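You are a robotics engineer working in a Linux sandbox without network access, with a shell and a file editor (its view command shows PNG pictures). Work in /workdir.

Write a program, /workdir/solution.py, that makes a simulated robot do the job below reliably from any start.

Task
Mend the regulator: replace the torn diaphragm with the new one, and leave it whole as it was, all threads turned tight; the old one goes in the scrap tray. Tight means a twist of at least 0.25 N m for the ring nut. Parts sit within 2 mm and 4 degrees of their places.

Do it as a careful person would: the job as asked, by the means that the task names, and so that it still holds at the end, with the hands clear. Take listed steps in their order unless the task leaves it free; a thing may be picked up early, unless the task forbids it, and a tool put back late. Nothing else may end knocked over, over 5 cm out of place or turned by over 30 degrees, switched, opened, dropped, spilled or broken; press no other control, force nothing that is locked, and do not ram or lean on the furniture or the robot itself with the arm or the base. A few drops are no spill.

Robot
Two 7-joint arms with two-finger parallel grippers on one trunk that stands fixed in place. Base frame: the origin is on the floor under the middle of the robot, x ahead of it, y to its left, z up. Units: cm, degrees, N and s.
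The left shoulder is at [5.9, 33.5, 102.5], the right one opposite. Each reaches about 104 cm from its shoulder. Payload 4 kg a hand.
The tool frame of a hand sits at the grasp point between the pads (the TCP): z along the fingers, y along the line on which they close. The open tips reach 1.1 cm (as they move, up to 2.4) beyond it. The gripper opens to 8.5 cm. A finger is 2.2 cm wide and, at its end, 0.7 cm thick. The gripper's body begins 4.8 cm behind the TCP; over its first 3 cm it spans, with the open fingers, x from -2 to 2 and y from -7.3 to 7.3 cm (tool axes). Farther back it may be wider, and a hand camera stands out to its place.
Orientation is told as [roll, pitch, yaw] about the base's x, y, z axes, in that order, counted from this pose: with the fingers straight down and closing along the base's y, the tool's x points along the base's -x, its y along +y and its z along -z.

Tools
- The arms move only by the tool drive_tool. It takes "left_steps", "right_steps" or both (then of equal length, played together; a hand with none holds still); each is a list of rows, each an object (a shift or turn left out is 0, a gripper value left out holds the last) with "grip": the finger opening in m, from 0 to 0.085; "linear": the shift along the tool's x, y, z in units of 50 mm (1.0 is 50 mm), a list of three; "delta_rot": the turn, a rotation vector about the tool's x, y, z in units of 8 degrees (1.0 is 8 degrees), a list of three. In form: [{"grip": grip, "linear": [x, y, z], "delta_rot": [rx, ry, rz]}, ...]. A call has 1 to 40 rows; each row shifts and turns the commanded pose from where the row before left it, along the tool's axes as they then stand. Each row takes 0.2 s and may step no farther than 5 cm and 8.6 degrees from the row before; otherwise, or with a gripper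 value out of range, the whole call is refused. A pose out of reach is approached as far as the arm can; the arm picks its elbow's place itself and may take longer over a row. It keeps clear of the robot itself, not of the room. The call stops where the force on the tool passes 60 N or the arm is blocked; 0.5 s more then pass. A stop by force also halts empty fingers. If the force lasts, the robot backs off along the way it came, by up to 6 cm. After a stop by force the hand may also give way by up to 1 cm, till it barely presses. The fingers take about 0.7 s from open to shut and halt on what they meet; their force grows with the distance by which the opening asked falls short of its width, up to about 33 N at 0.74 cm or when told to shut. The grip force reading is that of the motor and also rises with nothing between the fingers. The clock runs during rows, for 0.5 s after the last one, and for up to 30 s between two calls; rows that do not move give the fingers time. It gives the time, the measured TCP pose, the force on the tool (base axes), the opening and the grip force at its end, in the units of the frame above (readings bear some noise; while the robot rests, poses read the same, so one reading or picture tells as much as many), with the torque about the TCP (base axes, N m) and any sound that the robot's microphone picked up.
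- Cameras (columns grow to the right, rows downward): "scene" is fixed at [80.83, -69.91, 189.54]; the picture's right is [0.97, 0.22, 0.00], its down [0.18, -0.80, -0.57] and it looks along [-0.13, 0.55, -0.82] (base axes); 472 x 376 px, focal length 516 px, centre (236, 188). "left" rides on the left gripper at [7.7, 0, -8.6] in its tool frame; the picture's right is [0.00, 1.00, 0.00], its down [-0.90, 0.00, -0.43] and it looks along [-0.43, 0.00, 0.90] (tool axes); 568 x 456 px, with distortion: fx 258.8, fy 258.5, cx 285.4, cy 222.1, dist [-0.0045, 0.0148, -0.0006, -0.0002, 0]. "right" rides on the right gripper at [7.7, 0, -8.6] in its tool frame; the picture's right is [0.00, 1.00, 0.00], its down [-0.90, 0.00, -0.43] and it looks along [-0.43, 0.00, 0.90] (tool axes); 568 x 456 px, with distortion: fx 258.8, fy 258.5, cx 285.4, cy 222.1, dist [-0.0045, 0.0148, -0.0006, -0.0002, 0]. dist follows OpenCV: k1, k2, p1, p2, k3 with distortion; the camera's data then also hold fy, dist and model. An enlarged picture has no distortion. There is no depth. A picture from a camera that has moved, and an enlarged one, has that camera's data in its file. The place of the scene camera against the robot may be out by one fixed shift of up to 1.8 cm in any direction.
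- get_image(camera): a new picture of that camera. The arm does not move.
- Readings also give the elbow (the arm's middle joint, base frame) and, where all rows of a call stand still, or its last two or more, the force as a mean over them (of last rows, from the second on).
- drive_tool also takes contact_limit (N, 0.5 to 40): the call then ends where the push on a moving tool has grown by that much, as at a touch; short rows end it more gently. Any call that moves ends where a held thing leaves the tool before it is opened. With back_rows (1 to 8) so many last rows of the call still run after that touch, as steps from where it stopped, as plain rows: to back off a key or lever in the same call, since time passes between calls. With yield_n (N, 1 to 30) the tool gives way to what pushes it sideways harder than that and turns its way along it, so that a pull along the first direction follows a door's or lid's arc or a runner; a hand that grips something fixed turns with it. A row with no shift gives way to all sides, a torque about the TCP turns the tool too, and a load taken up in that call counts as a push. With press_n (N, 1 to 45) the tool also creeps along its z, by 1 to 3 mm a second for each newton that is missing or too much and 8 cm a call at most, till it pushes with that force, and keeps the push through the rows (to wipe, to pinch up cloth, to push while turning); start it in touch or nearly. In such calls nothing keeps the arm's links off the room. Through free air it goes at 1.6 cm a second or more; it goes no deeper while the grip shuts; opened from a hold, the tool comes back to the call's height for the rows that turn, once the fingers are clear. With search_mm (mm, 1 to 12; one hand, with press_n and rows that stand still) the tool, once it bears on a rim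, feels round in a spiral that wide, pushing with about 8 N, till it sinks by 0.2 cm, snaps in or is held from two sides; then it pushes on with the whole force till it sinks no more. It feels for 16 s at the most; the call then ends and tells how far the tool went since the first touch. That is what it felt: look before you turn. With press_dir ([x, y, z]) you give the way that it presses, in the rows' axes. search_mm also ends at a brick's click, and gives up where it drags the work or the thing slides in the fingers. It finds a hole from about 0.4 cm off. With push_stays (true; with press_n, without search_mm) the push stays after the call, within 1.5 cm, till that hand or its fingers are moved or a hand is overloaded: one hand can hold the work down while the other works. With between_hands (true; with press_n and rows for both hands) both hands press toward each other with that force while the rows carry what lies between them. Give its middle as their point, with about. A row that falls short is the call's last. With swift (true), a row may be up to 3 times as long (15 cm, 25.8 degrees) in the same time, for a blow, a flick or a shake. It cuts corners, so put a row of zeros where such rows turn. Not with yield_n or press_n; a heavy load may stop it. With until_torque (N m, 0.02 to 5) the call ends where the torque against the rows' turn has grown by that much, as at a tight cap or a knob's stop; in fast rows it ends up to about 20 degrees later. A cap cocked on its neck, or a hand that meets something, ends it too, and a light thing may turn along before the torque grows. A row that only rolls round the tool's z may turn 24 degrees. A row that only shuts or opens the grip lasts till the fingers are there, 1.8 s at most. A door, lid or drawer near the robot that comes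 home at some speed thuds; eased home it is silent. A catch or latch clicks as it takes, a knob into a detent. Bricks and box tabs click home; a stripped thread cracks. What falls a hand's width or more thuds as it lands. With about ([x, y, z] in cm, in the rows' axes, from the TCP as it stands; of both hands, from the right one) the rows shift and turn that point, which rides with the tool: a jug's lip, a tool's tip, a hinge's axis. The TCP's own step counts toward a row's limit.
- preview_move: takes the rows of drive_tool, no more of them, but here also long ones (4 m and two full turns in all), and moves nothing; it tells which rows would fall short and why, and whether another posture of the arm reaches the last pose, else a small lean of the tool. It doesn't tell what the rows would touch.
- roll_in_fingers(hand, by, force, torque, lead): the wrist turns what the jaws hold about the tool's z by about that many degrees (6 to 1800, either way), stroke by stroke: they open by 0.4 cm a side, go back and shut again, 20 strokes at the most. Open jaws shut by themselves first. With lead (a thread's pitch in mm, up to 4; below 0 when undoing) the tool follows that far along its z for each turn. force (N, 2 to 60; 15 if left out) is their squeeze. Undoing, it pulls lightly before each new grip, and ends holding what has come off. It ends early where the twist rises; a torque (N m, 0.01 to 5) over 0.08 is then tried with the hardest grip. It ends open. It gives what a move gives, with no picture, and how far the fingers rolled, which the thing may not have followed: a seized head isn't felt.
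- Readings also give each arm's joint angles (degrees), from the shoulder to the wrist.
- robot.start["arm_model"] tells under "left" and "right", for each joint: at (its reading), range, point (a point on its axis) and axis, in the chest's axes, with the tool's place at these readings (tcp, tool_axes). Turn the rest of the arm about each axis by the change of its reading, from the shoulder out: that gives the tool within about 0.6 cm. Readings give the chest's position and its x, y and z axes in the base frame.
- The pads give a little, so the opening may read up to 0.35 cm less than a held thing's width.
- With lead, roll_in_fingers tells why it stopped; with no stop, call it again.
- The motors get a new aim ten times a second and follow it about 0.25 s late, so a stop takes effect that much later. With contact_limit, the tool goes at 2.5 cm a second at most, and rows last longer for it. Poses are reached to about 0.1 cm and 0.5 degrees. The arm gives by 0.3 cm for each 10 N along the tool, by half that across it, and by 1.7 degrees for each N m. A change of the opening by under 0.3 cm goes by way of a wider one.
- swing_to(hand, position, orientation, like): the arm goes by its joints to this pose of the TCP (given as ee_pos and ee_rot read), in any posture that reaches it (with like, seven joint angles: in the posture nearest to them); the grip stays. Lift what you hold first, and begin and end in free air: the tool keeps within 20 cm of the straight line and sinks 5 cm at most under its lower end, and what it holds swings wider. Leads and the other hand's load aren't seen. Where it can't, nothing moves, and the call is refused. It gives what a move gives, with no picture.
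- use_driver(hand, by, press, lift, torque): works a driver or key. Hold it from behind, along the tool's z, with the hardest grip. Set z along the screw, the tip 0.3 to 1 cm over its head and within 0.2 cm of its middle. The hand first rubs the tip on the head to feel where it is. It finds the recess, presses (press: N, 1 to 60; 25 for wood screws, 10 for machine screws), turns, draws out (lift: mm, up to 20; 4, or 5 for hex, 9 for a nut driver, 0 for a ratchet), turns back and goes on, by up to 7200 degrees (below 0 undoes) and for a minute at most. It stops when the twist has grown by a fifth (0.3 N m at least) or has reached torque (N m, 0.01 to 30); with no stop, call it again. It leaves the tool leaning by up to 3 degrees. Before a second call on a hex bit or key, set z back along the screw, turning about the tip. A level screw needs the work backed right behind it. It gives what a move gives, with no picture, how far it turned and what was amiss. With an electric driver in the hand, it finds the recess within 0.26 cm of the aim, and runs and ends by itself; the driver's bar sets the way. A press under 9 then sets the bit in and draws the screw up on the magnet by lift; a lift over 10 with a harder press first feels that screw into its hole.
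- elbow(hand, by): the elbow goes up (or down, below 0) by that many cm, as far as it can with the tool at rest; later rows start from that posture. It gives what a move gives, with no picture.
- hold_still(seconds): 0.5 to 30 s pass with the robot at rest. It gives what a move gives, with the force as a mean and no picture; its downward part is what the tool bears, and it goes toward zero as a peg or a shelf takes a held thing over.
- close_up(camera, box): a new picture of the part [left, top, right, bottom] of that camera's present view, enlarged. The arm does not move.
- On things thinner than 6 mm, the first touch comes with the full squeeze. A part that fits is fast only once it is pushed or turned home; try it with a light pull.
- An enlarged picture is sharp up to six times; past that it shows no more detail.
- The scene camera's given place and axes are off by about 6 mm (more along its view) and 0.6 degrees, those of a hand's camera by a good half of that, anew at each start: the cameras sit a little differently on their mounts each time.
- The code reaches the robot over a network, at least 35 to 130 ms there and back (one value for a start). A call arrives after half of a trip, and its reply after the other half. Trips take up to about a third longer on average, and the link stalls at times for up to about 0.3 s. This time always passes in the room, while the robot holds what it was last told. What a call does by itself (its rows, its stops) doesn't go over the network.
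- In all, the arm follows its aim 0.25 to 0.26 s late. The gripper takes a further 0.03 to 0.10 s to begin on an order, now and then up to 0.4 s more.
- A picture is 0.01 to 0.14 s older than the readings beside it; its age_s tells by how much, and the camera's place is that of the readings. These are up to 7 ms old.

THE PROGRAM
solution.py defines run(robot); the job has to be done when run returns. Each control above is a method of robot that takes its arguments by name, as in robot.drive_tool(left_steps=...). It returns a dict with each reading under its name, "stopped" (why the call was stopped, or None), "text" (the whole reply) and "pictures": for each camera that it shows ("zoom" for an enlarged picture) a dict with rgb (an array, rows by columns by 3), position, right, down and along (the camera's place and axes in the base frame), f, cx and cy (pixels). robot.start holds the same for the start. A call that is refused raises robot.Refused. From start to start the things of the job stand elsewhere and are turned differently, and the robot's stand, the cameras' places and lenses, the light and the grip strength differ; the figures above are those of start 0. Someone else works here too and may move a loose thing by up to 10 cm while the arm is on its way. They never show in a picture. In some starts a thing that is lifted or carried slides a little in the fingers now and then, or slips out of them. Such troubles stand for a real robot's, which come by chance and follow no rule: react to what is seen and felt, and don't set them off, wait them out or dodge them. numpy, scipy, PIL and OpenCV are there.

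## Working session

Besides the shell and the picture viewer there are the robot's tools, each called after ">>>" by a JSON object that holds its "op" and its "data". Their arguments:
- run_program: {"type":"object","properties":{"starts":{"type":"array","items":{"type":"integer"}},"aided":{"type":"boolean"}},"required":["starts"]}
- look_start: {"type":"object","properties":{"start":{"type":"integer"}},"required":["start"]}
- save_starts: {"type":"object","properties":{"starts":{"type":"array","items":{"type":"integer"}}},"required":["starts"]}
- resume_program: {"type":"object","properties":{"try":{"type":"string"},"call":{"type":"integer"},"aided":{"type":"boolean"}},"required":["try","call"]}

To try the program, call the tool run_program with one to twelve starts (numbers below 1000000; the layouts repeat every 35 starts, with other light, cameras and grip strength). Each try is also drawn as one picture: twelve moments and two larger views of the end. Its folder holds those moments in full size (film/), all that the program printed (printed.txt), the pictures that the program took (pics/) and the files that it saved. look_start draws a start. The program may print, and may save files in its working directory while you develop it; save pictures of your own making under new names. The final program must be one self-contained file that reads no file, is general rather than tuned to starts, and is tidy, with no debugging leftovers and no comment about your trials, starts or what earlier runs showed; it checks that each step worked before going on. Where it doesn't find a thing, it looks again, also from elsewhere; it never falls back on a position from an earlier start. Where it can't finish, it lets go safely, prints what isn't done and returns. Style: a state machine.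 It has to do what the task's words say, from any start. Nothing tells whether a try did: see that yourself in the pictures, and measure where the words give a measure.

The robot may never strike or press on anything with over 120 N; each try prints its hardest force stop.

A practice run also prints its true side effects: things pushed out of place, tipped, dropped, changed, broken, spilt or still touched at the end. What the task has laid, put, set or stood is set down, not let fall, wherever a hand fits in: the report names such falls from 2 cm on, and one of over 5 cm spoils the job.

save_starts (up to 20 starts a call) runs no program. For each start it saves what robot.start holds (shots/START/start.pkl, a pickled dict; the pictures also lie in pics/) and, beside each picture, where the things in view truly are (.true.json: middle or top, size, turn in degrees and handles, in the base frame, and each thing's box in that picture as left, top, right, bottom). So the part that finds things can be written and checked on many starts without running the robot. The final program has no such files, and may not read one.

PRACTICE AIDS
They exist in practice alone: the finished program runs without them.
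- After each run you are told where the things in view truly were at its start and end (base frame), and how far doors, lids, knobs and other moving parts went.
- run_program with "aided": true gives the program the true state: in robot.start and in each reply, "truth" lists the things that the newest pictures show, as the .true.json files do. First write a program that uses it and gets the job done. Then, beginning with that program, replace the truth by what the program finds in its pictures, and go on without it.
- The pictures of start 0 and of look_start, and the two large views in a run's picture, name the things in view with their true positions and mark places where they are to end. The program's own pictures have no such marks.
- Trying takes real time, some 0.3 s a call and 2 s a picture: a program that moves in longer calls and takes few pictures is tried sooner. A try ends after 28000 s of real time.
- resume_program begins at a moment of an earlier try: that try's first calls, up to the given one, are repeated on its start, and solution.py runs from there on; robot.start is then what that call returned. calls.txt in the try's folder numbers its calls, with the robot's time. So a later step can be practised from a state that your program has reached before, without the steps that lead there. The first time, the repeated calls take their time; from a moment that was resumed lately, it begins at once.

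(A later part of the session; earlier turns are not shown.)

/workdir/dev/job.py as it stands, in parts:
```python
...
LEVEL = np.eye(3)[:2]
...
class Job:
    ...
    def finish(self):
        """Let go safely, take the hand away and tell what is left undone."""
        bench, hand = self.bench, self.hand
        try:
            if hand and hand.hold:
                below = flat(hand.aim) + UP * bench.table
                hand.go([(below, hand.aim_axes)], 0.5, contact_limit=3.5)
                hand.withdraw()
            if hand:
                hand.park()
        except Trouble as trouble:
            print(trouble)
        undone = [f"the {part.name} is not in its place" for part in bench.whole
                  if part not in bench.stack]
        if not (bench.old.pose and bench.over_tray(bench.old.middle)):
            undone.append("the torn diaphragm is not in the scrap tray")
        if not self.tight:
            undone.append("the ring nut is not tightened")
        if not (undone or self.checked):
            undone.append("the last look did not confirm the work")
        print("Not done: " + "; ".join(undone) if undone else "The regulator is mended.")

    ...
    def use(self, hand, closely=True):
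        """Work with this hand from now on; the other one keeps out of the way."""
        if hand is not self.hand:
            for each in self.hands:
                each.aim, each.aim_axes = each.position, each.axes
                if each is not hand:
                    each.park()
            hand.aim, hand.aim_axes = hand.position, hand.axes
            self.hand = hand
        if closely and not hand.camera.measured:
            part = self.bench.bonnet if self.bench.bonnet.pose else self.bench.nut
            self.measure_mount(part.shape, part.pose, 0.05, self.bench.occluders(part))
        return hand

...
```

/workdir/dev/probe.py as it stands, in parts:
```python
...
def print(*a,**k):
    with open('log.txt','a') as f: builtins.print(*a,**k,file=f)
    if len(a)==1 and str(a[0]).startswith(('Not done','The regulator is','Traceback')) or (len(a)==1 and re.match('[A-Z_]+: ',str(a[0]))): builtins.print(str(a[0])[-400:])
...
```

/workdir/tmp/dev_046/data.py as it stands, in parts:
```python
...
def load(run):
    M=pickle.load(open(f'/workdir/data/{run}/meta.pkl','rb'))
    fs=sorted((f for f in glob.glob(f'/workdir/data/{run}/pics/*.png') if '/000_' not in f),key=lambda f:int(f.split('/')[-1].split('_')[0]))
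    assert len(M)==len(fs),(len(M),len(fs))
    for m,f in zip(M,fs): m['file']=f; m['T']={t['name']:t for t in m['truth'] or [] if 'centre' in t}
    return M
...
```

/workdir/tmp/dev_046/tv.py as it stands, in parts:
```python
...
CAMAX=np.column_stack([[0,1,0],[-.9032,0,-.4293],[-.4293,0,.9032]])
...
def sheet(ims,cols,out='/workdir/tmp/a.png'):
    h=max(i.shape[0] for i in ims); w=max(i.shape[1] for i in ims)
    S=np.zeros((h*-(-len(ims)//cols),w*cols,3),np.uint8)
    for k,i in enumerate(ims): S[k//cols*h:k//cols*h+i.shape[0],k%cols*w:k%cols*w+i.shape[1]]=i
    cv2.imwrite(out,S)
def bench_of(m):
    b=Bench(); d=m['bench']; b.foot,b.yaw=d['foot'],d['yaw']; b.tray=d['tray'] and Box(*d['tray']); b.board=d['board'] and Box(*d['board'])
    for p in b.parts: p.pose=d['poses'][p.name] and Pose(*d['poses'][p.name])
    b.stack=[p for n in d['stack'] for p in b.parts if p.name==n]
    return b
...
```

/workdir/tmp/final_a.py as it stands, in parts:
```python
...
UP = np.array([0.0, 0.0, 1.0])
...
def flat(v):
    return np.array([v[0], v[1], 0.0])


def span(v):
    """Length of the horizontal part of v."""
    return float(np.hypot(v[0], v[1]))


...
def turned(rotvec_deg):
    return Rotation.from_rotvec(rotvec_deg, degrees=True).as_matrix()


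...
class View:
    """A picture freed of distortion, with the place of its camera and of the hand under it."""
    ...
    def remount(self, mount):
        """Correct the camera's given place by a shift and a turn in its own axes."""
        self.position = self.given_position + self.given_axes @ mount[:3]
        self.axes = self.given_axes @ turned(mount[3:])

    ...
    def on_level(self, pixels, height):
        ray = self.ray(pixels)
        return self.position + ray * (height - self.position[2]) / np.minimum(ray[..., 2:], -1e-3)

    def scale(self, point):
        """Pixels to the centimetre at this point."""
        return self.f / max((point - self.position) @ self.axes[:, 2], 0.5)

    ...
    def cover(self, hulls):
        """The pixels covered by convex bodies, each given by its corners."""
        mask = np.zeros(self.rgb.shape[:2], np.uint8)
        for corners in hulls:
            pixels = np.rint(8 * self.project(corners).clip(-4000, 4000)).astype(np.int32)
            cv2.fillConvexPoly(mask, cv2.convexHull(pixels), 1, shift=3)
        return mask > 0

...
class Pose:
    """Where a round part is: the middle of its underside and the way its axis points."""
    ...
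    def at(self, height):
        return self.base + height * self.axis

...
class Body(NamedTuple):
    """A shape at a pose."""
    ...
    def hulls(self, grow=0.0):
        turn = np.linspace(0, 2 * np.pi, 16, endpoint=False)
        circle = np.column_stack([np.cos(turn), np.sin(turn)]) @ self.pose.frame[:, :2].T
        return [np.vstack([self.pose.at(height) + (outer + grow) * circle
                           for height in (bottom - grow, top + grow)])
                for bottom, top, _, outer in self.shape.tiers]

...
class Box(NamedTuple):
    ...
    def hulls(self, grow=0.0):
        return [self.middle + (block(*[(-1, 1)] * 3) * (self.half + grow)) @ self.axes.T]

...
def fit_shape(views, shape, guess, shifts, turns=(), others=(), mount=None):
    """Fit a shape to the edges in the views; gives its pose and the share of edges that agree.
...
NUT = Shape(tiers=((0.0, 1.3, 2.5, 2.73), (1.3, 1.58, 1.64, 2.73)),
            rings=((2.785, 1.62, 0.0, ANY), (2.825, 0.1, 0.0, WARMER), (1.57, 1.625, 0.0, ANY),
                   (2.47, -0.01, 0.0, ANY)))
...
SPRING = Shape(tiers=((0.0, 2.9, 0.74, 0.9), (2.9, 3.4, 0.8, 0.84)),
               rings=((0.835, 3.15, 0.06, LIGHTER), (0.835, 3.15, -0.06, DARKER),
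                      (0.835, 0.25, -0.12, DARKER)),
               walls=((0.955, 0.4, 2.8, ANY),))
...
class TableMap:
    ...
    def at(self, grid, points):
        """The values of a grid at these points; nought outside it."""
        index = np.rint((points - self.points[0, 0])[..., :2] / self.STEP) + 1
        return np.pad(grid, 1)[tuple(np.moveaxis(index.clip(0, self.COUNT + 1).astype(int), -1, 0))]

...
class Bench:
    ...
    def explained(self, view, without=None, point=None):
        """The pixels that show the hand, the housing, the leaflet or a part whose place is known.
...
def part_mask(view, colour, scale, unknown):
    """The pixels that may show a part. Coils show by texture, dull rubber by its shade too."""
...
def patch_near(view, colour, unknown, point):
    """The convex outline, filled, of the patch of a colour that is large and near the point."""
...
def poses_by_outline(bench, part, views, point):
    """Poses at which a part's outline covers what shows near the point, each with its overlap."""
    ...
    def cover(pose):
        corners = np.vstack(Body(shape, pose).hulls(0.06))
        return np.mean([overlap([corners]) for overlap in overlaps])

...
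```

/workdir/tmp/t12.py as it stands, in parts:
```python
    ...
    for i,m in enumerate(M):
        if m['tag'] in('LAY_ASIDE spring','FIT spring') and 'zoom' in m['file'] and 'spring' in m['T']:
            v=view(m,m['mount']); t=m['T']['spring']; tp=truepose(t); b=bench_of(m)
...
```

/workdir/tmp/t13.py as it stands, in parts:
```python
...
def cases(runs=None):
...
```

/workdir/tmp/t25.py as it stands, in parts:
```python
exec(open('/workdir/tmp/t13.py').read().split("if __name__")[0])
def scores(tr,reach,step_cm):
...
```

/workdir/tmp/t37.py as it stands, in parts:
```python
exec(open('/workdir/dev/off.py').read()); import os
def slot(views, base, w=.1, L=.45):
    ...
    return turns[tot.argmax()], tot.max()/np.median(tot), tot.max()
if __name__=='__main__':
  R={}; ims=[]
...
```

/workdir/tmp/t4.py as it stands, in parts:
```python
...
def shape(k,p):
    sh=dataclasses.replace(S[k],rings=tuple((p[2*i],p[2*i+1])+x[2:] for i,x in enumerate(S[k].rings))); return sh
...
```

```bash
cd /workdir && export OMP_NUM_THREADS=1 && cat > tmp/t42.py <<'E'
exec(open('/workdir/dev/off.py').read()); import json
def raw(run,n):
    p=json.load(open(f'/workdir/data/{run}/pics/{n}.json')); p['rgb']=cv2.imread(f'/workdir/data/{run}/pics/{n}.png')[:,:,::-1]
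    A=Rotation.from_matrix(np.column_stack([p['right'],p['down'],p['along']])).as_matrix(); T=A@CAMAX.T
    return View(p,np.zeros(6),(np.array(p['position'])-T@[7.68,0,-8.6],T,8.5))
def case3077(names=('246_zoom','249_zoom','252_zoom')):
    M=load('053_start3077'); b=bench_of([m for m in M if m['tag']=='LAY_ASIDE spring'][0])
    V=[raw('052_start3077',n) for n in names]
    for v in V: v.remount(M[-1]['mount']*(names[0]<'3'))
    c=V[1].on_level(np.array([130.,235]) if names[0]<'3' else np.array([250.,100]),75.6)
    b.nut.pose,q=fit_shape(V,NUT,Pose(flat(c)+UP*74.05),.8*LEVEL); print(b.nut.pose,q); b.spring.pose=None; b.bonnet.pose=None
    return b,V
if __name__=='__main__':
    b,V=case3077(); point=V[1].on_level(np.array([300.,230]),74.5); print(point)
    o=poses_by_outline(b,b.spring,V,point); print([(p.at(1.7),round(p.tilt),round(f,2)) for p,f in o])
    ims=[]
    for v in V:
        u=b.explained(v,b.spring,point); m=part_mask(v,'coiled',v.scale(point),u); pa=patch_near(v,'coiled',u,point)
        im=v.rgb[:,:,::-1].copy(); im[u]//=2
        for k,c in ((m,(0,255,0)),(pa,(0,0,255)),(v.cover([np.vstack(Body(SPRING,o[0][0]).hulls(.06))]),(255,0,0))):
            cv2.drawContours(im,cv2.findContours(k.astype(np.uint8),cv2.RETR_LIST,cv2.CHAIN_APPROX_NONE)[0],-1,c,1)
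        ims.append(im)
    sheet(ims,3)
E
python3 tmp/t42.py
```

```text
Pose(base=array([61.3 , 16.72, 74.05]), axis=array([0., 0., 1.])) 0.44878957169459965
[60.01 12.4  74.5 ]
[(array([60.11, 12.28, 75.  ]), 90, np.float64(0.68)), (array([60.11, 12.28, 75.  ]), 90, np.float64(0.68)), (array([60.01, 12.28, 74.99]), 90, np.float64(0.68)), (array([60.01, 12.28, 74.99]), 90, np.float64(0.68)), (array([60.06, 12.18, 75.07]), 126, np.float64(0.66)), (array([60.11, 12.23, 75.07]), 123, np.float64(0.66)), (array([60.06, 12.33, 74.92]), 96, np.float64(0.64)), (array([59.81, 12.23, 75.8 ]), 0, np.float64(0.49))]
```

View /workdir/tmp/a.png

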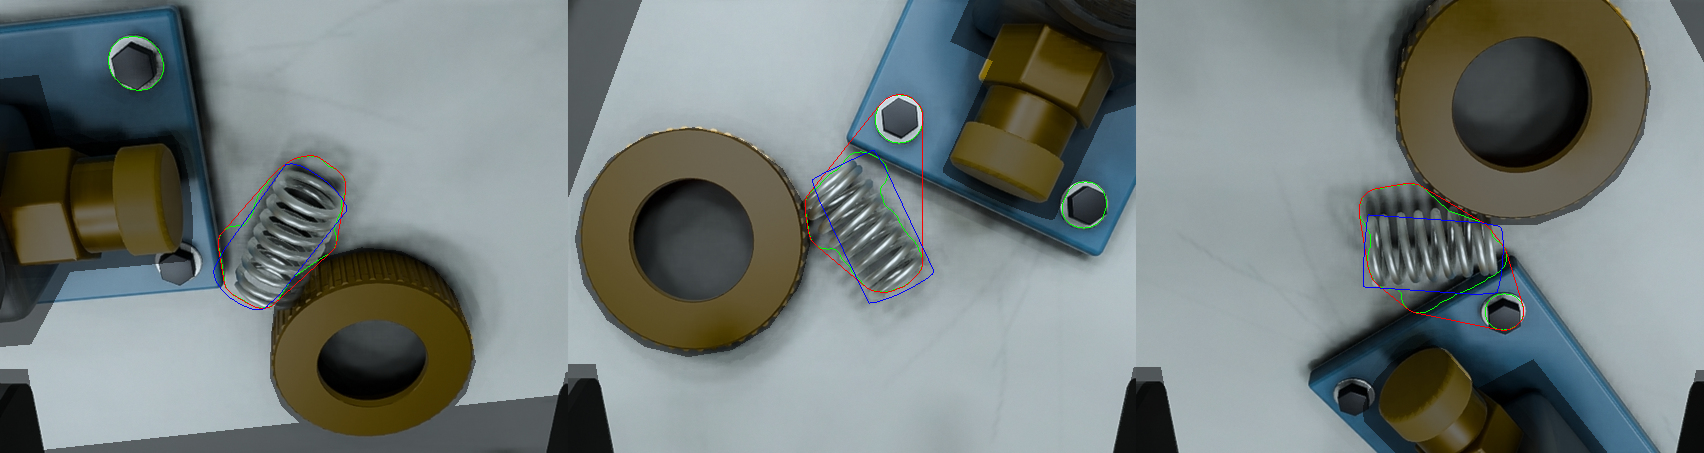

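```bash
cd /workdir && export OMP_NUM_THREADS=1 && cat > tmp/t43.py <<'E'
exec(open('/workdir/tmp/t42.py').read().split("if __name__")[0])
b,V=case3077()
for v,pxs in ((V[0],[(135,63),(178,263)]),(V[1],[(330,118),(516,204)]),(V[2],[(368,313),(218,397)])):
    for px in pxs: print([((v.on_level(np.array(px,float),b.table+h)-b.foot)@turned(UP*b.yaw))[:2] for h in (0.6,0.8,1.0)], 24/v.scale(b.foot))
E
python3 tmp/t43.py; cat > tmp/t44.py <<'E'
__name__='x'; exec(open('/workdir/tmp/t13.py').read())
import os
for r,i,b,part,point,V,t in cases([d for d in sorted(os.listdir('/workdir/data')) if os.path.exists(f'/workdir/data/{d}/meta.pkl')]):
    if part.name not in('spring','torn diaphragm'): continue
    o=poses_by_outline(b,part,V,point); 
    p,f=o[0] if o else (None,0)
    d=t and p and span(p.at(part.shape.height/2)-t['centre'])
    print(r,i,part.name,'fit %.2f'%f,'TRUE' if t and span(point-t['centre'])<4 else 'false','err',d and round(d,2),p and round(p.tilt),t and t['tilt'],'reg' if span(point-b.foot)<1 else '%.0f'%span(point-b.foot),flush=True)
E
timeout 560 python3 tmp/t44.py > tmp/t44_before.txt; sort -k4,4 -k5 tmp/t44_before.txt | awk '{print}' | grep -v " reg$" | sed 's/torn diaphragm/torn/' | sort -k3,3 -k5,5n | cut -c1-80 | awk '$5<0.8 || $6=="false"' | column -c 200; wc -l tmp/t44_before.txt
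```

```text
Pose(base=array([61.3 , 16.72, 74.05]), axis=array([0., 0., 1.])) 0.44878957169459965
[array([5.38, 2.56]), array([5.42, 2.6 ]), array([5.47, 2.65])] 0.6338464185335635
[array([ 5.39, -2.89]), array([ 5.44, -2.78]), array([ 5.49, -2.67])] 0.6338464185335635
[array([ 5.32, -2.79]), array([ 5.35, -2.79]), array([ 5.38, -2.8 ])] 0.6429263074821482
[array([5.32, 2.67]), array([5.35, 2.61]), array([5.37, 2.54])] 0.6429263074821482
[array([ 5.27, -2.76]), array([ 5.4 , -2.81]), array([ 5.53, -2.87])] 0.8123062957459801
[array([5.26, 2.71]), array([5.39, 2.59]), array([5.52, 2.46])] 0.8123062957459801
85 tmp/t44_before.txtbash: column: command not found
```

```bash
cd /workdir && grep -v " reg$" tmp/t44_before.txt | sed 's/torn diaphragm/torn/' | sort -k3,3 -k5,5n | cut -c1-80 | awk '$5<0.84 || $6=="false"'
```

```text
033_start1 44 spring fit 0.00 false err None None 38 15
033_start1 67 spring fit 0.00 false err None None 38 15
033_start1 90 spring fit 0.00 false err None None 38 15
038_start73 108 spring fit 0.24 false err None 91 None 19
038_start73 56 spring fit 0.25 false err None 94 None 19
038_start73 82 spring fit 0.25 false err None 0 None 19
033_start1 26 spring fit 0.34 false err 3.43 0 38 6
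032_start15 70 spring fit 0.40 false err None 164 None 11
043_start6 122 spring fit 0.41 false err None 90 None 52
043_start6 142 spring fit 0.41 false err None 90 None 52
043_start6 76 spring fit 0.41 false err None 90 None 52
043_start6 102 spring fit 0.42 false err None 73 None 52
043_start6 50 spring fit 0.42 false err None 90 None 52
033_start1 87 spring fit 0.43 false err 6.41 13 38 7
033_start1 41 spring fit 0.44 false err 6.38 13 38 7
033_start1 64 spring fit 0.45 false err 6.35 13 38 7
038_start73 72 spring fit 0.45 false err None 85 None 49
038_start73 98 spring fit 0.45 false err None 132 None 49
038_start73 46 spring fit 0.46 false err None 80 None 49
043_start0 51 spring fit 0.46 false err None 108 None 49
043_start6 119 spring fit 0.46 false err None 98 None 49
043_start6 73 spring fit 0.46 false err None 81 None 49
043_start6 139 spring fit 0.47 false err None 100 None 49
043_start6 47 spring fit 0.47 false err None 85 None 49
043_start6 99 spring fit 0.47 false err None 82 None 49
032_start15 47 spring fit 0.48 false err 11.86 9 90 9
043_start0 54 spring fit 0.50 false err None 90 None 52
038_start73 53 spring fit 0.51 false err None 11 None 10
038_start73 105 spring fit 0.52 false err None 11 None 10
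038_start73 79 spring fit 0.52 false err None 12 None 10
037_start3 55 spring fit 0.83 TRUE err 0.05 0 0 8
047_start123 45 spring fit 0.83 TRUE err 0.08 91 90 16
032_start15 40 spring fit 0.90 false err 0.19 90 90 12
032_start15 63 spring fit 0.91 false err 0.28 90 90 12
032_start15 86 spring fit 0.92 false err 0.23 90 90 10
032_start0 56 torn fit 0.86 false err None 130 None 11
032_start0 51 torn fit 0.88 false err None 130 None 12
032_start0 62 torn fit 1.01 false err None 0 None 24
```

```bash
cd /workdir && ls && ls dev tmp | head -120 && cmp solution.py tmp/final_a.py && wc -l solution.py dev/*.py
```

```text
build.sh
data
dev
keep.sh
mont.py
pics
runs
shots
solution.py
start0
tmp
dev:
aided1.py
aided2.py
bench.py
camera.py
data.py
drag.py
droptest.py
e1.py
e2.py
edges.py
find.py
hand.py
instest.py
job.py
lib0.py
motion.py
off.py
probe.py
shapes.py
stages.py
stray.py
tumble.py
tv.py
twist.py

tmp:
a.png
b.png
dev_046
e.py
ed.py
fallback1.py
final_a.py
mkplan.py
mounts.pkl
mounts2.pkl
o1
o2
plan.py
t1.py
t10.py
t11.py
t12.py
t13.out
t13.py
t13b.out
t14.py
t15.py
t16.py
t2.py
t20.py
t21.py
t22.py
t23.py
t24.py
t25.py
t26.py
t27.py
t28.py
t29.py
t3.py
t30.py
t31.py
t32.py
t33.py
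t34.py
t35.py
t36.py
t37.py
t4.py
t40.py
t41.py
t42.py
t43.py
t44.py
t44_before.txt
t5.py
t6.py
t7.py
t8.py
t9.py
v1_with_probe.py
  2244 solution.py
   184 dev/aided1.py
   197 dev/aided2.py
   246 dev/bench.py
   160 dev/camera.py
     8 dev/data.py
    17 dev/drag.py
    17 dev/droptest.py
    21 dev/e1.py
    38 dev/e2.py
   242 dev/edges.py
   255 dev/find.py
   364 dev/hand.py
    30 dev/instest.py
   506 dev/job.py
    56 dev/lib0.py
   285 dev/motion.py
    30 dev/off.py
    89 dev/probe.py
    22 dev/shapes.py
    13 dev/stages.py
   164 dev/stray.py
    64 dev/tumble.py
    65 dev/tv.py
    15 dev/twist.py
  5332 total
```

```bash
cd /workdir && cat dev/job.py
```

```text
# ---------------------------------------------------------------- the job

LEVEL = np.eye(3)[:2]
# the angles between the tool and a part's axis at which a grasp is sought
SLANTS = (*range(0, 50, 5), *range(50, 190, 10), *range(-70, -180, -10))
# viewpoints as the wrist's twist, the tool's lean and, for the round, the distance
ROUND = ((0, 30, 14), (-65, -10, 6), (-130, 0, 12), (0, 0, 5), (65, 0, 6), (130, 0, 12),
         (90, 25, 6))
NEAR_SIDES, FAR_SIDES = ((-120, -5), (0, 20), (120, -5)), ((-45, 40), (0, 25), (45, 40))
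STROKE = 280.0     # degrees that the wrist turns the nut with one grip
TIGHT_TWIST = 0.3  # N m; a little over what is asked
MOST_VISITS = 10   # to one state for one part


class State(Enum):
    """Each state is carried out by the method of Job that bears its name."""
    SURVEY = auto()
    SEARCH = auto()
    UNCOVER = auto()
    RECHECK = auto()
    FIND_TRAY = auto()
    UNSCREW = auto()
    LAY_ASIDE = auto()
    SCRAP = auto()
    FIT = auto()
    ALIGN = auto()
    TIGHTEN = auto()
    CHECK = auto()
    DONE = auto()


class Job:
    """The state machine. After each state the next is chosen from what is then known."""

    def __init__(self, robot):
        self.link, self.bench = Link(robot), Bench()
        self.hands = [Hand(self.link, side, self.bench) for side in ("left", "right")]
        self.hand = None
        self.tight = self.jammed = self.checked = False
        self.visits = Counter()
        self.failed = []  # the steps that have gone wrong since the last one that worked

    def run(self):
        while (step := self.next_step())[0] is not State.DONE:
            state, part = step
            self.visits[step] += 1
            if self.visits[step] > MOST_VISITS or self.failed[-3:] == [step] * 3:
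                break
            try:
                getattr(self, state.name.lower())(*([part] if part else []))
                self.failed.clear()
            except Exception as trouble:  # a fit that breaks down is a failed step as well
                print(f"{state.name}: {trouble}")
                self.failed.append(step)
        self.finish()

    def next_step(self):
        """The next state, and the part that it deals with."""
        bench, stack = self.bench, self.bench.stack
        if bench.map is None:
            return State.SURVEY, None
        if self.hand.hold:
            return State.LAY_ASIDE, self.hand.hold.part
        if bench.tray is None:
            return State.FIND_TRAY, None
        if (self.failed[-1:] == [(State.SEARCH, bench.spring)] and bench.bonnet not in stack
                and self.visits[State.UNCOVER, None] < 2):
            return State.UNCOVER, None
        for part in reversed(bench.parts):
            if part.pose is None:
                return State.SEARCH, part
        astray = [part for part in bench.whole if part not in stack and not bench.stands_free(part)]
        if astray:
            return State.LAY_ASIDE, min(reversed(astray), key=lambda part: part.balked)
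        if bench.old not in stack and not bench.over_tray(bench.old.middle):
            return State.SCRAP, None
        if bench.in_doubt and stack:
            return State.RECHECK, stack[-1]
        if self.jammed or stack != bench.whole[:len(stack)]:
            if stack[-1] is bench.nut:
                return State.UNSCREW, None
            return (State.SCRAP, None) if stack[-1] is bench.old else (State.LAY_ASIDE, stack[-1])
        if stack[-1:] == [bench.bonnet] and not bench.aligned:
            return State.ALIGN, None
        if stack != bench.whole:
            return State.FIT, bench.whole[len(stack)]
        if not self.tight:
            return State.TIGHTEN, None
        return (State.DONE if self.checked else State.CHECK), None

    def finish(self):
        """Let go safely, take the hand away and tell what is left undone."""
        bench, hand = self.bench, self.hand
        try:
            if hand and hand.hold:
                below = flat(hand.aim) + UP * bench.table
                hand.go([(below, hand.aim_axes)], 0.5, contact_limit=3.5)
                hand.withdraw()
            if hand:
                hand.park()
        except Trouble as trouble:
            print(trouble)
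        undone = [f"the {part.name} is not in its place" for part in bench.whole
                  if part not in bench.stack]
        if not (bench.old.pose and bench.over_tray(bench.old.middle)):
            undone.append("the torn diaphragm is not in the scrap tray")
        if not self.tight:
            undone.append("the ring nut is not tightened")
        if not (undone or self.checked):
            undone.append("the last look did not confirm the work")
        print("Not done: " + "; ".join(undone) if undone else "The regulator is mended.")

    # ------------------------------------------------------------ hands

    def nearest_hand(self, point):
        return min(self.hands, key=lambda hand: span(point - hand.shoulder))

    def use(self, hand, closely=True):
        """Work with this hand from now on; the other one keeps out of the way."""
        if hand is not self.hand:
            for each in self.hands:
                each.aim, each.aim_axes = each.position, each.axes
                if each is not hand:
                    each.park()
            hand.aim, hand.aim_axes = hand.position, hand.axes
            self.hand = hand
        if closely and not hand.camera.measured:
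            part = self.bench.bonnet if self.bench.bonnet.pose else self.bench.nut
            self.measure_mount(part.shape, part.pose, 0.05, self.bench.occluders(part))
        return hand

    def measure_mount(self, shape, pose, play, others=()):
        """Look at a round thing from all sides; that gives its pose and the camera's mount."""
        hand, close, wide = self.hand, [], []
        for twist, lean, distance in ROUND:
            hand.look_at(pose.at(shape.height), twist, lean, distance)
            close.append(hand.camera.close(pose.at(0.7 * shape.height), 3.5 + play))
            if distance > 10:
                wide.append(hand.camera.wide())
            if len(close) == 2 and play > 0.3:
                pose, play = fit_shape(close, shape, pose, play * np.eye(3))[0], 0.3
        pose, agreement = fit_shape(close, shape, pose, play * np.eye(3), others=others,
                                    mount=hand.camera.mount)
        if agreement < 0.55:
            hand.camera.mount[:] = 0.0
            raise Trouble("the close views do not agree")
        hand.camera.measured = True
        for view in wide:
            view.remount(hand.camera.mount)
        return pose, wide

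    def plan(self, part, goals, tilts):
        """A hand and a grasp with which the part can be taken and let go at one of the goals."""
        grasps = cache(lambda hand, slant, care: hand.grasps(part, slant, care))
        choices = sorted(product(self.hands, SLANTS),
                         key=lambda choice: abs(choice[1]) + 12 * (choice[0] is not self.hand))
        for care, tilt, (hand, slant) in product((1.0, 0.3, 0.0), tilts, choices):
            if LEANS[0] <= slant - tilt <= LEANS[1]:
                for grasp in grasps(hand, slant, care):
                    if hand.set_down_pose(grasp.hold, goals, tilt, care):
                        return hand, grasp
        part.balked += 1
        self.bench.lose(part, part.pose.base)
        raise Trouble(f"there is no way to move the {part.name}")

    def placing(self, goals, tilts):
        """The goal and the tool's axes for the held part, turning it no more than need be."""
        for care, tilt in product((1.0, 0.3, -0.5), tilts):
            found = self.hand.set_down_pose(self.hand.hold, goals, tilt, care)
            if found:
                return found
        raise Trouble(f"there is no way to set the {self.hand.hold.part.name} down")

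    def fetch(self, part, goals, tilts):
        """Take a part, after a look from close by that shows it to be still there."""
        hand, grasp = self.plan(part, goals, tilts)
        self.use(hand)
        standing = part not in self.bench.stack and part.pose.tilt < 4.0
        behind = grasp.point - 5.5 * grasp.axes[:, 2], grasp.axes
        if standing and part is self.bench.spring:
            hand.look_down_on(part.middle, split_axes(grasp.axes)[1], 14.0)
        else:
            hand.stand_off(*behind)
        if standing:
            self.sight(part)
            if part is self.bench.spring:
                hand.stand_off(*behind)
        hand.take(grasp)

    # ------------------------------------------------------------ looking

    def sight(self, part, shifts=0.6 * LEVEL, turns=()):
        """Measure a part where it is thought to be; if it is not there, it counts as lost."""
        view = self.hand.camera.close(part.middle, part.shape.radius + 2.0)
        pose, agreement = fit_shape([view], part.shape, part.pose, shifts, turns,
                                    self.bench.occluders(part))
        if agreement < 0.5:
            self.bench.lose(part, part.pose.base)
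            raise Trouble(f"the {part.name} is not where it was")
        part.pose = pose

    def read_slot(self):
        """Which way the slot in the bonnet's screw runs."""
        head = self.bench.bonnet.pose.at(BONNET.height)
        self.hand.look_at(head, np.clip(self.hand.present_twist(), -90.0, 90.0), 0.0, 5.0)
        return slot_bearing(self.hand.camera.close(head, 3.0), head)

    def scene(self):
        return View(self.link.call("get_image", camera="scene")["pictures"]["scene"])

    def look_over(self, point, height):
        """Two wide views of a place, from left and right, with the TCP at this height."""
        hand, views = self.use(self.nearest_hand(point), closely=False), []
        azimuth = hand.azimuth(point)
        for side in (-1, 1):
            over = flat(point) + 9.0 * side * towards(azimuth + 90.0) + UP * height
            for lean, back in ((32.0, 7.0), (20.0, 3.0), (10.0, 0.0)):
                pose = over - back * towards(azimuth), tool_axes(azimuth - 12.0 * side, lean)
                if hand.wrist_bend(*pose) > 33.0:
                    break
            hand.look_from(*pose)
            views.append(hand.camera.wide())
        return views

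    def look_outs(self):
        """Points that cover the space in front of both arms."""
        return [flat(hand.shoulder) + 55.0 * towards(turn) + UP * np.mean(TABLE_HEIGHTS)
                for turn in (0.0, -35.0, 35.0) for hand in self.hands]

    # ------------------------------------------------------------ states

    def survey(self):
        """Find the regulator, the leaflet, the tray and the new diaphragm; map the table."""
        bench = self.bench
        guess, score = find_regulator([self.scene()])
        for hint in ([guess] if score > 0.5 else []) + self.look_outs():
            bench.foot = hint
            height = max(self.hands[0].free_height - 4.0, hint[2] + BOARD_HEIGHT + 5.0)
            views = self.look_over(hint, height)
            foot, score = find_regulator(views)
            if score > 0.55 and span(foot - hint) > 12.0:
                views = self.look_over(foot, height)
                foot, score = find_regulator(views)
            if score > 0.55:
                break
        else:
            raise Trouble("the regulator is nowhere to be seen")
        bench.foot, bench.board = foot, find_board(views, foot)
        self.use(self.nearest_hand(foot), closely=False)
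        nut, wide = self.measure_mount(WHOLE_TOP, Pose(foot + UP * NUT_TIGHT), 1.2)
        for view in views:
            view.remount(self.hand.camera.mount)
        views += wide
        bench.foot = foot = nut.base - UP * NUT_TIGHT
        bench.board = find_board(views, foot) or bench.board
        bench.yaw, bench.map = plate_bearing(views, foot), TableMap(views, foot)
        for part in (bench.old, bench.spring, bench.bonnet, bench.nut):
            bench.put_in(part)
        bench.nut.pose, bench.new.last_seen = nut, foot
        self.note_tray(views)
        bench.new.last_seen = next(iter(bench.stray_points(bench.new, views)), foot)

    def note_tray(self, views):
        """Take the tray's place from the view that shows it best; tells whether one does."""
        held = self.hand.hold and Body(self.hand.hold.part.shape, self.hand.held_pose())
        found = []
        for view in views:
            unknown = self.bench.explained(view) | view.cover(held.hulls(0.4) if held else [])
            fit, tray = find_tray(view, self.bench.table, unknown)
            if fit > 0.8:
                corners = view.project(tray.hulls()[0])
                in_view = np.mean(view.inside(corners) & ~view.lookup(unknown, corners))
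                found.append((fit + in_view, tray))
        self.bench.tray = max(found, key=lambda item: item[0], default=(0.0, None))[1]
        return bool(found)

    def find_tray(self):
        """Look for the tray where the scene camera shows it, then all round the regulator."""
        bench, scene = self.bench, self.scene()
        fit, tray = find_tray(scene, bench.table, scene.hidden)
        for point in ([tray.middle] if fit > 0.6 else []) + bench.surroundings():
            if self.note_tray(self.look_over(point, bench.table + 20.0)):
                return
        raise Trouble("the scrap tray is nowhere to be seen")

    def search(self, part):
        """Find a part that has slipped or was moved: near its last place first, then all round."""
        bench = self.bench
        mouth = flat(bench.foot) + UP * bench.top()
        if span(part.last_seen - mouth) < 5.0 and self.inspect(part, mouth):
            return
        tried = []
        for place in [part.last_seen] + bench.surroundings():
            for point in bench.stray_points(part, self.look_over(place, bench.table + 16.0))[:4]:
                if all(span(point - other) > 3.0 for other in tried):
                    tried.append(point)
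                    if self.inspect(part, point):
                        return
        raise Trouble(f"the {part.name} is nowhere to be seen")

    def uncover(self):
        """The spring may have come along inside the bonnet: lift that off and put it elsewhere."""
        spring, bonnet = self.bench.spring, self.bench.bonnet
        self.fetch(bonnet, self.spots(bonnet), bonnet.release_tilts)
        spring.pose = Pose(self.hand.held_pose().base)
        try:
            self.lay_aside(bonnet)
        finally:
            self.bench.lose(spring, spring.pose.base)

    def recheck(self, part):
        """See whether the regulator's topmost part still sits right after a mishap near it."""
        self.bench.lose(part, self.bench.foot)
        self.search(part)

    def look_round(self, point):
        """Close views of a place from three sides."""
        near = span(point - self.hand.shoulder) < 72.0
        hand, views = self.use(self.hand if near else self.nearest_hand(point)), []
        for twist, lean in NEAR_SIDES if span(point - hand.shoulder) < 68.0 else FAR_SIDES:
            hand.look_at(point, twist, lean, 9.0)
            views.append(hand.camera.close(point, 6.5))
        return views

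    def inspect(self, part, point):
        """Tells whether the part is at or near the point, and notes how it lies."""
        bench, half = self.bench, part.shape.height / 2
        pose = locate(bench, part, self.look_round(point), point)
        if pose and span(pose.at(half) - point) > 3.5:
            pose = locate(bench, part, self.look_round(pose.at(half)), pose.at(half))
        if pose is None:
            return False
        part.pose = pose
        if bench.sits_right(part):
            bench.put_in(part)
            if part is bench.nut:
                part.pose.base[2] = min(pose.base[2], part.pose.base[2])
            return True
        bench.settle(part)
        outward = part.pose.axis @ flat(pose.base - self.hand.shoulder) > 0
        if part is bench.spring and part.pose.tilt > 70.0 and not outward:
            part.pose = upended(part.pose, part.shape.height)  # either end may be its top
        return True

    def grip_to_turn(self, part, height, twist):
        """Grip a part whose underside is this high in the regulator, with the wrist so twisted."""
        hand, grip = self.hand, part.grips[0]
        point = self.bench.foot + UP * (height + grip.height - grip.depth + tip_reach(grip.width))
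        axes = tool_axes(hand.azimuth(point) + twist)
        if span(hand.aim - point) < 0.5 and hand.aim[2] < point[2] + 1.5:
            hand.set_grip(grip.width + FINGER_PLAY)
            hand.in_free_air = True
            hand.roll(twist - hand.present_twist(), spin=22.0)
        else:
            hand.travel(point + UP * 6.0, axes, grip=grip.width + FINGER_PLAY)
        if hand.move(point, axes, pace=0.8, contact_limit=8.0):
            hand.in_free_air = False
            hand.set_grip(0.0)
        if not hand.grips(grip.width):
            self.bench.lose(part, point)
            hand.withdraw()
            raise Trouble(f"the fingers did not find the {part.name}")
        part.pose = Pose(self.bench.foot + UP * height)
        return Hold(part, grip.width, part.pose.seen_from(hand.aim, hand.aim_axes))

    def unscrew(self):
        """Turn the nut off stroke by stroke, with a light pull that shows when it is free."""
        bench, nut = self.bench, self.bench.nut
        hand = self.use(self.nearest_hand(bench.foot))
        if bench.slot is None:
            bench.slot = self.read_slot()
        bench.in_doubt, self.tight, self.jammed = self.jammed, False, False
        height = nut.pose.base[2] - bench.table
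        for _ in range(7):
            hold = self.grip_to_turn(nut, height, -STROKE / 2)
            hand.shift(UP * 0.1)
            hand.roll(STROKE, 0.3)
            hand.shift(UP * 0.25)
            pull = -hand.force()[2]
            if pull < 3.0 and hand.grips(hold.width) and height + 0.4 > nut.fitted_height:
                hand.hold, hand.in_free_air = hold, True
                bench.lift_out(nut)
                return
            hand.move(flat(hand.aim) + UP * hand.position[2])
            height = min(height + THREAD_PITCH * STROKE / 360.0, nut.fitted_height - 0.1)
        hand.withdraw()
        raise Trouble("the ring nut does not come off")

    def spots(self, part):
        """Free places for a part, within reach of the hand that is nearest to the regulator."""
        hand = self.nearest_hand(self.bench.foot)
        return self.bench.free_spots(
            part, lambda points: hand.spare_reach(points + UP * 14.0, tool_axes(0.0)) > 0)

    def lay_aside(self, part):
        """Stand a part on a free spot of the table; one that has tumbled is turned up."""
        spots = self.spots(part)
        if not self.hand.hold:
            self.fetch(part, spots, part.release_tilts)
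        self.hand.set_down(*self.placing(spots, part.release_tilts))
        if self.bench.in_doubt:
            part.pose = None
        if part.pose:
            self.confirm(part)

    def confirm(self, part, shifts=0.6 * LEVEL, turns=()):
        """Look whether a part that was just let go is where it should be."""
        hand = self.hand
        if part is self.bench.spring:
            hand.look_down_on(part.middle, split_axes(hand.aim_axes)[1], 14.0)
        else:
            hand.look_from(hand.aim - 2.5 * hand.aim_axes[:, 2], hand.aim_axes)
        self.sight(part, shifts, turns)

    def scrap(self):
        """Set the torn diaphragm down in the tray, wherever the tray is on arrival."""
        bench, part = self.bench, self.bench.old

        def floor():
            return [flat(bench.tray.middle) + UP * (bench.table + TRAY_FLOOR)]
        self.fetch(part, floor(), part.release_tilts)
        hand = self.hand
        for _ in range(3):
            goal, axes = self.placing(floor(), part.release_tilts)
            hand.travel(hand.hold.tool_point(goal + UP * 5.0, axes), axes)
            if not self.note_tray([hand.camera.wide()]):
                hand.travel(hand.drawn_in(hand.aim - 12.0 * axes[:, 2], axes), axes)
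                if not self.note_tray([hand.camera.wide()]):
                    raise Trouble("the scrap tray is not where it was")
            if span(floor()[0] - goal) < 1.5:
                break
        hand.set_down(*self.placing(floor(), part.release_tilts))
        if part.pose:
            self.confirm(part)

    def fit(self, part):
        """Put the next part into the regulator."""
        goals = [self.bench.fitted_pose(part).base]
        self.fetch(part, goals, [0])
        self.hand.note_hold()
        self.hand.insert(self.placing(goals, [0])[1])
        self.confirm_fit(part)

    def confirm_fit(self, part):
        """See that a part in the regulator sits right."""
        bench = self.bench
        if part is bench.spring:
            self.confirm(part, 0.1 * LEVEL)
        else:
            self.confirm(part, np.diag([0.03, 0.03, 0.3]), 2.0 * LEVEL)
        if not bench.sits_right(part):
            bench.lose(part, bench.fitted_pose(part).base)
            raise Trouble(f"the {part.name} does not sit right")
        part.pose = bench.fitted_pose(part)

    def align(self):
        """Turn the bonnet in its place till the slot in its screw runs as it did."""
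        bench, bonnet = self.bench, self.bench.bonnet
        hand = self.use(self.nearest_hand(bench.foot))
        for _ in range(4):
            turn = wrap(2.0 * (bench.slot - self.read_slot())) / 2.0
            if abs(turn) < 2.0:
                break
            self.grip_to_turn(bonnet, bonnet.fitted_height, -turn / 2)
            hand.roll(turn, spin=5.0, until_torque=0.15)
            hand.withdraw()
        self.confirm_fit(bonnet)
        bench.aligned = True

    def tighten(self):
        """Screw the nut down till the twist rises, and again at once with a fresh grip."""
        bench, nut = self.bench, self.bench.nut
        hand = self.use(self.nearest_hand(bench.foot))
        height = nut.pose.base[2] - bench.table
        for stroke in range(8):
            self.grip_to_turn(nut, height, STROKE / 2)
            if stroke == 0:
                hand.shift(-UP * 0.1)
            hand.roll(-STROKE, -THREAD_PITCH * STROKE / 360.0, until_torque=TIGHT_TWIST)
            turn = STROKE / 2 - hand.present_twist()
            height = max(height - THREAD_PITCH * turn / 360.0, NUT_TIGHT)
            if "torque grew" in (self.link.now["stopped"] or ""):
                hand.roll(-15.0, spin=3.0)
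                self.tight = turn < 45.0
                if self.tight:
                    break
        nut.pose = Pose(bench.foot + UP * height)
        hand.withdraw()
        self.confirm(nut, np.diag([0.03, 0.03, 0.3]))
        if not self.tight or nut.pose.base[2] > bench.table + NUT_TIGHT + 0.3:
            self.tight, self.jammed = False, True
            raise Trouble("the ring nut did not screw home")

    def check(self):
        """A last look at the tray and at the torn diaphragm in it."""
        self.hand.look_at(self.bench.old.middle, 0.0, 30.0, 14.0)
        if not self.note_tray([self.hand.camera.wide()]):
            raise Trouble("the scrap tray is not where it was")
        self.sight(self.bench.old)
        self.checked = True


def run(robot):
    Job(robot).run()
```

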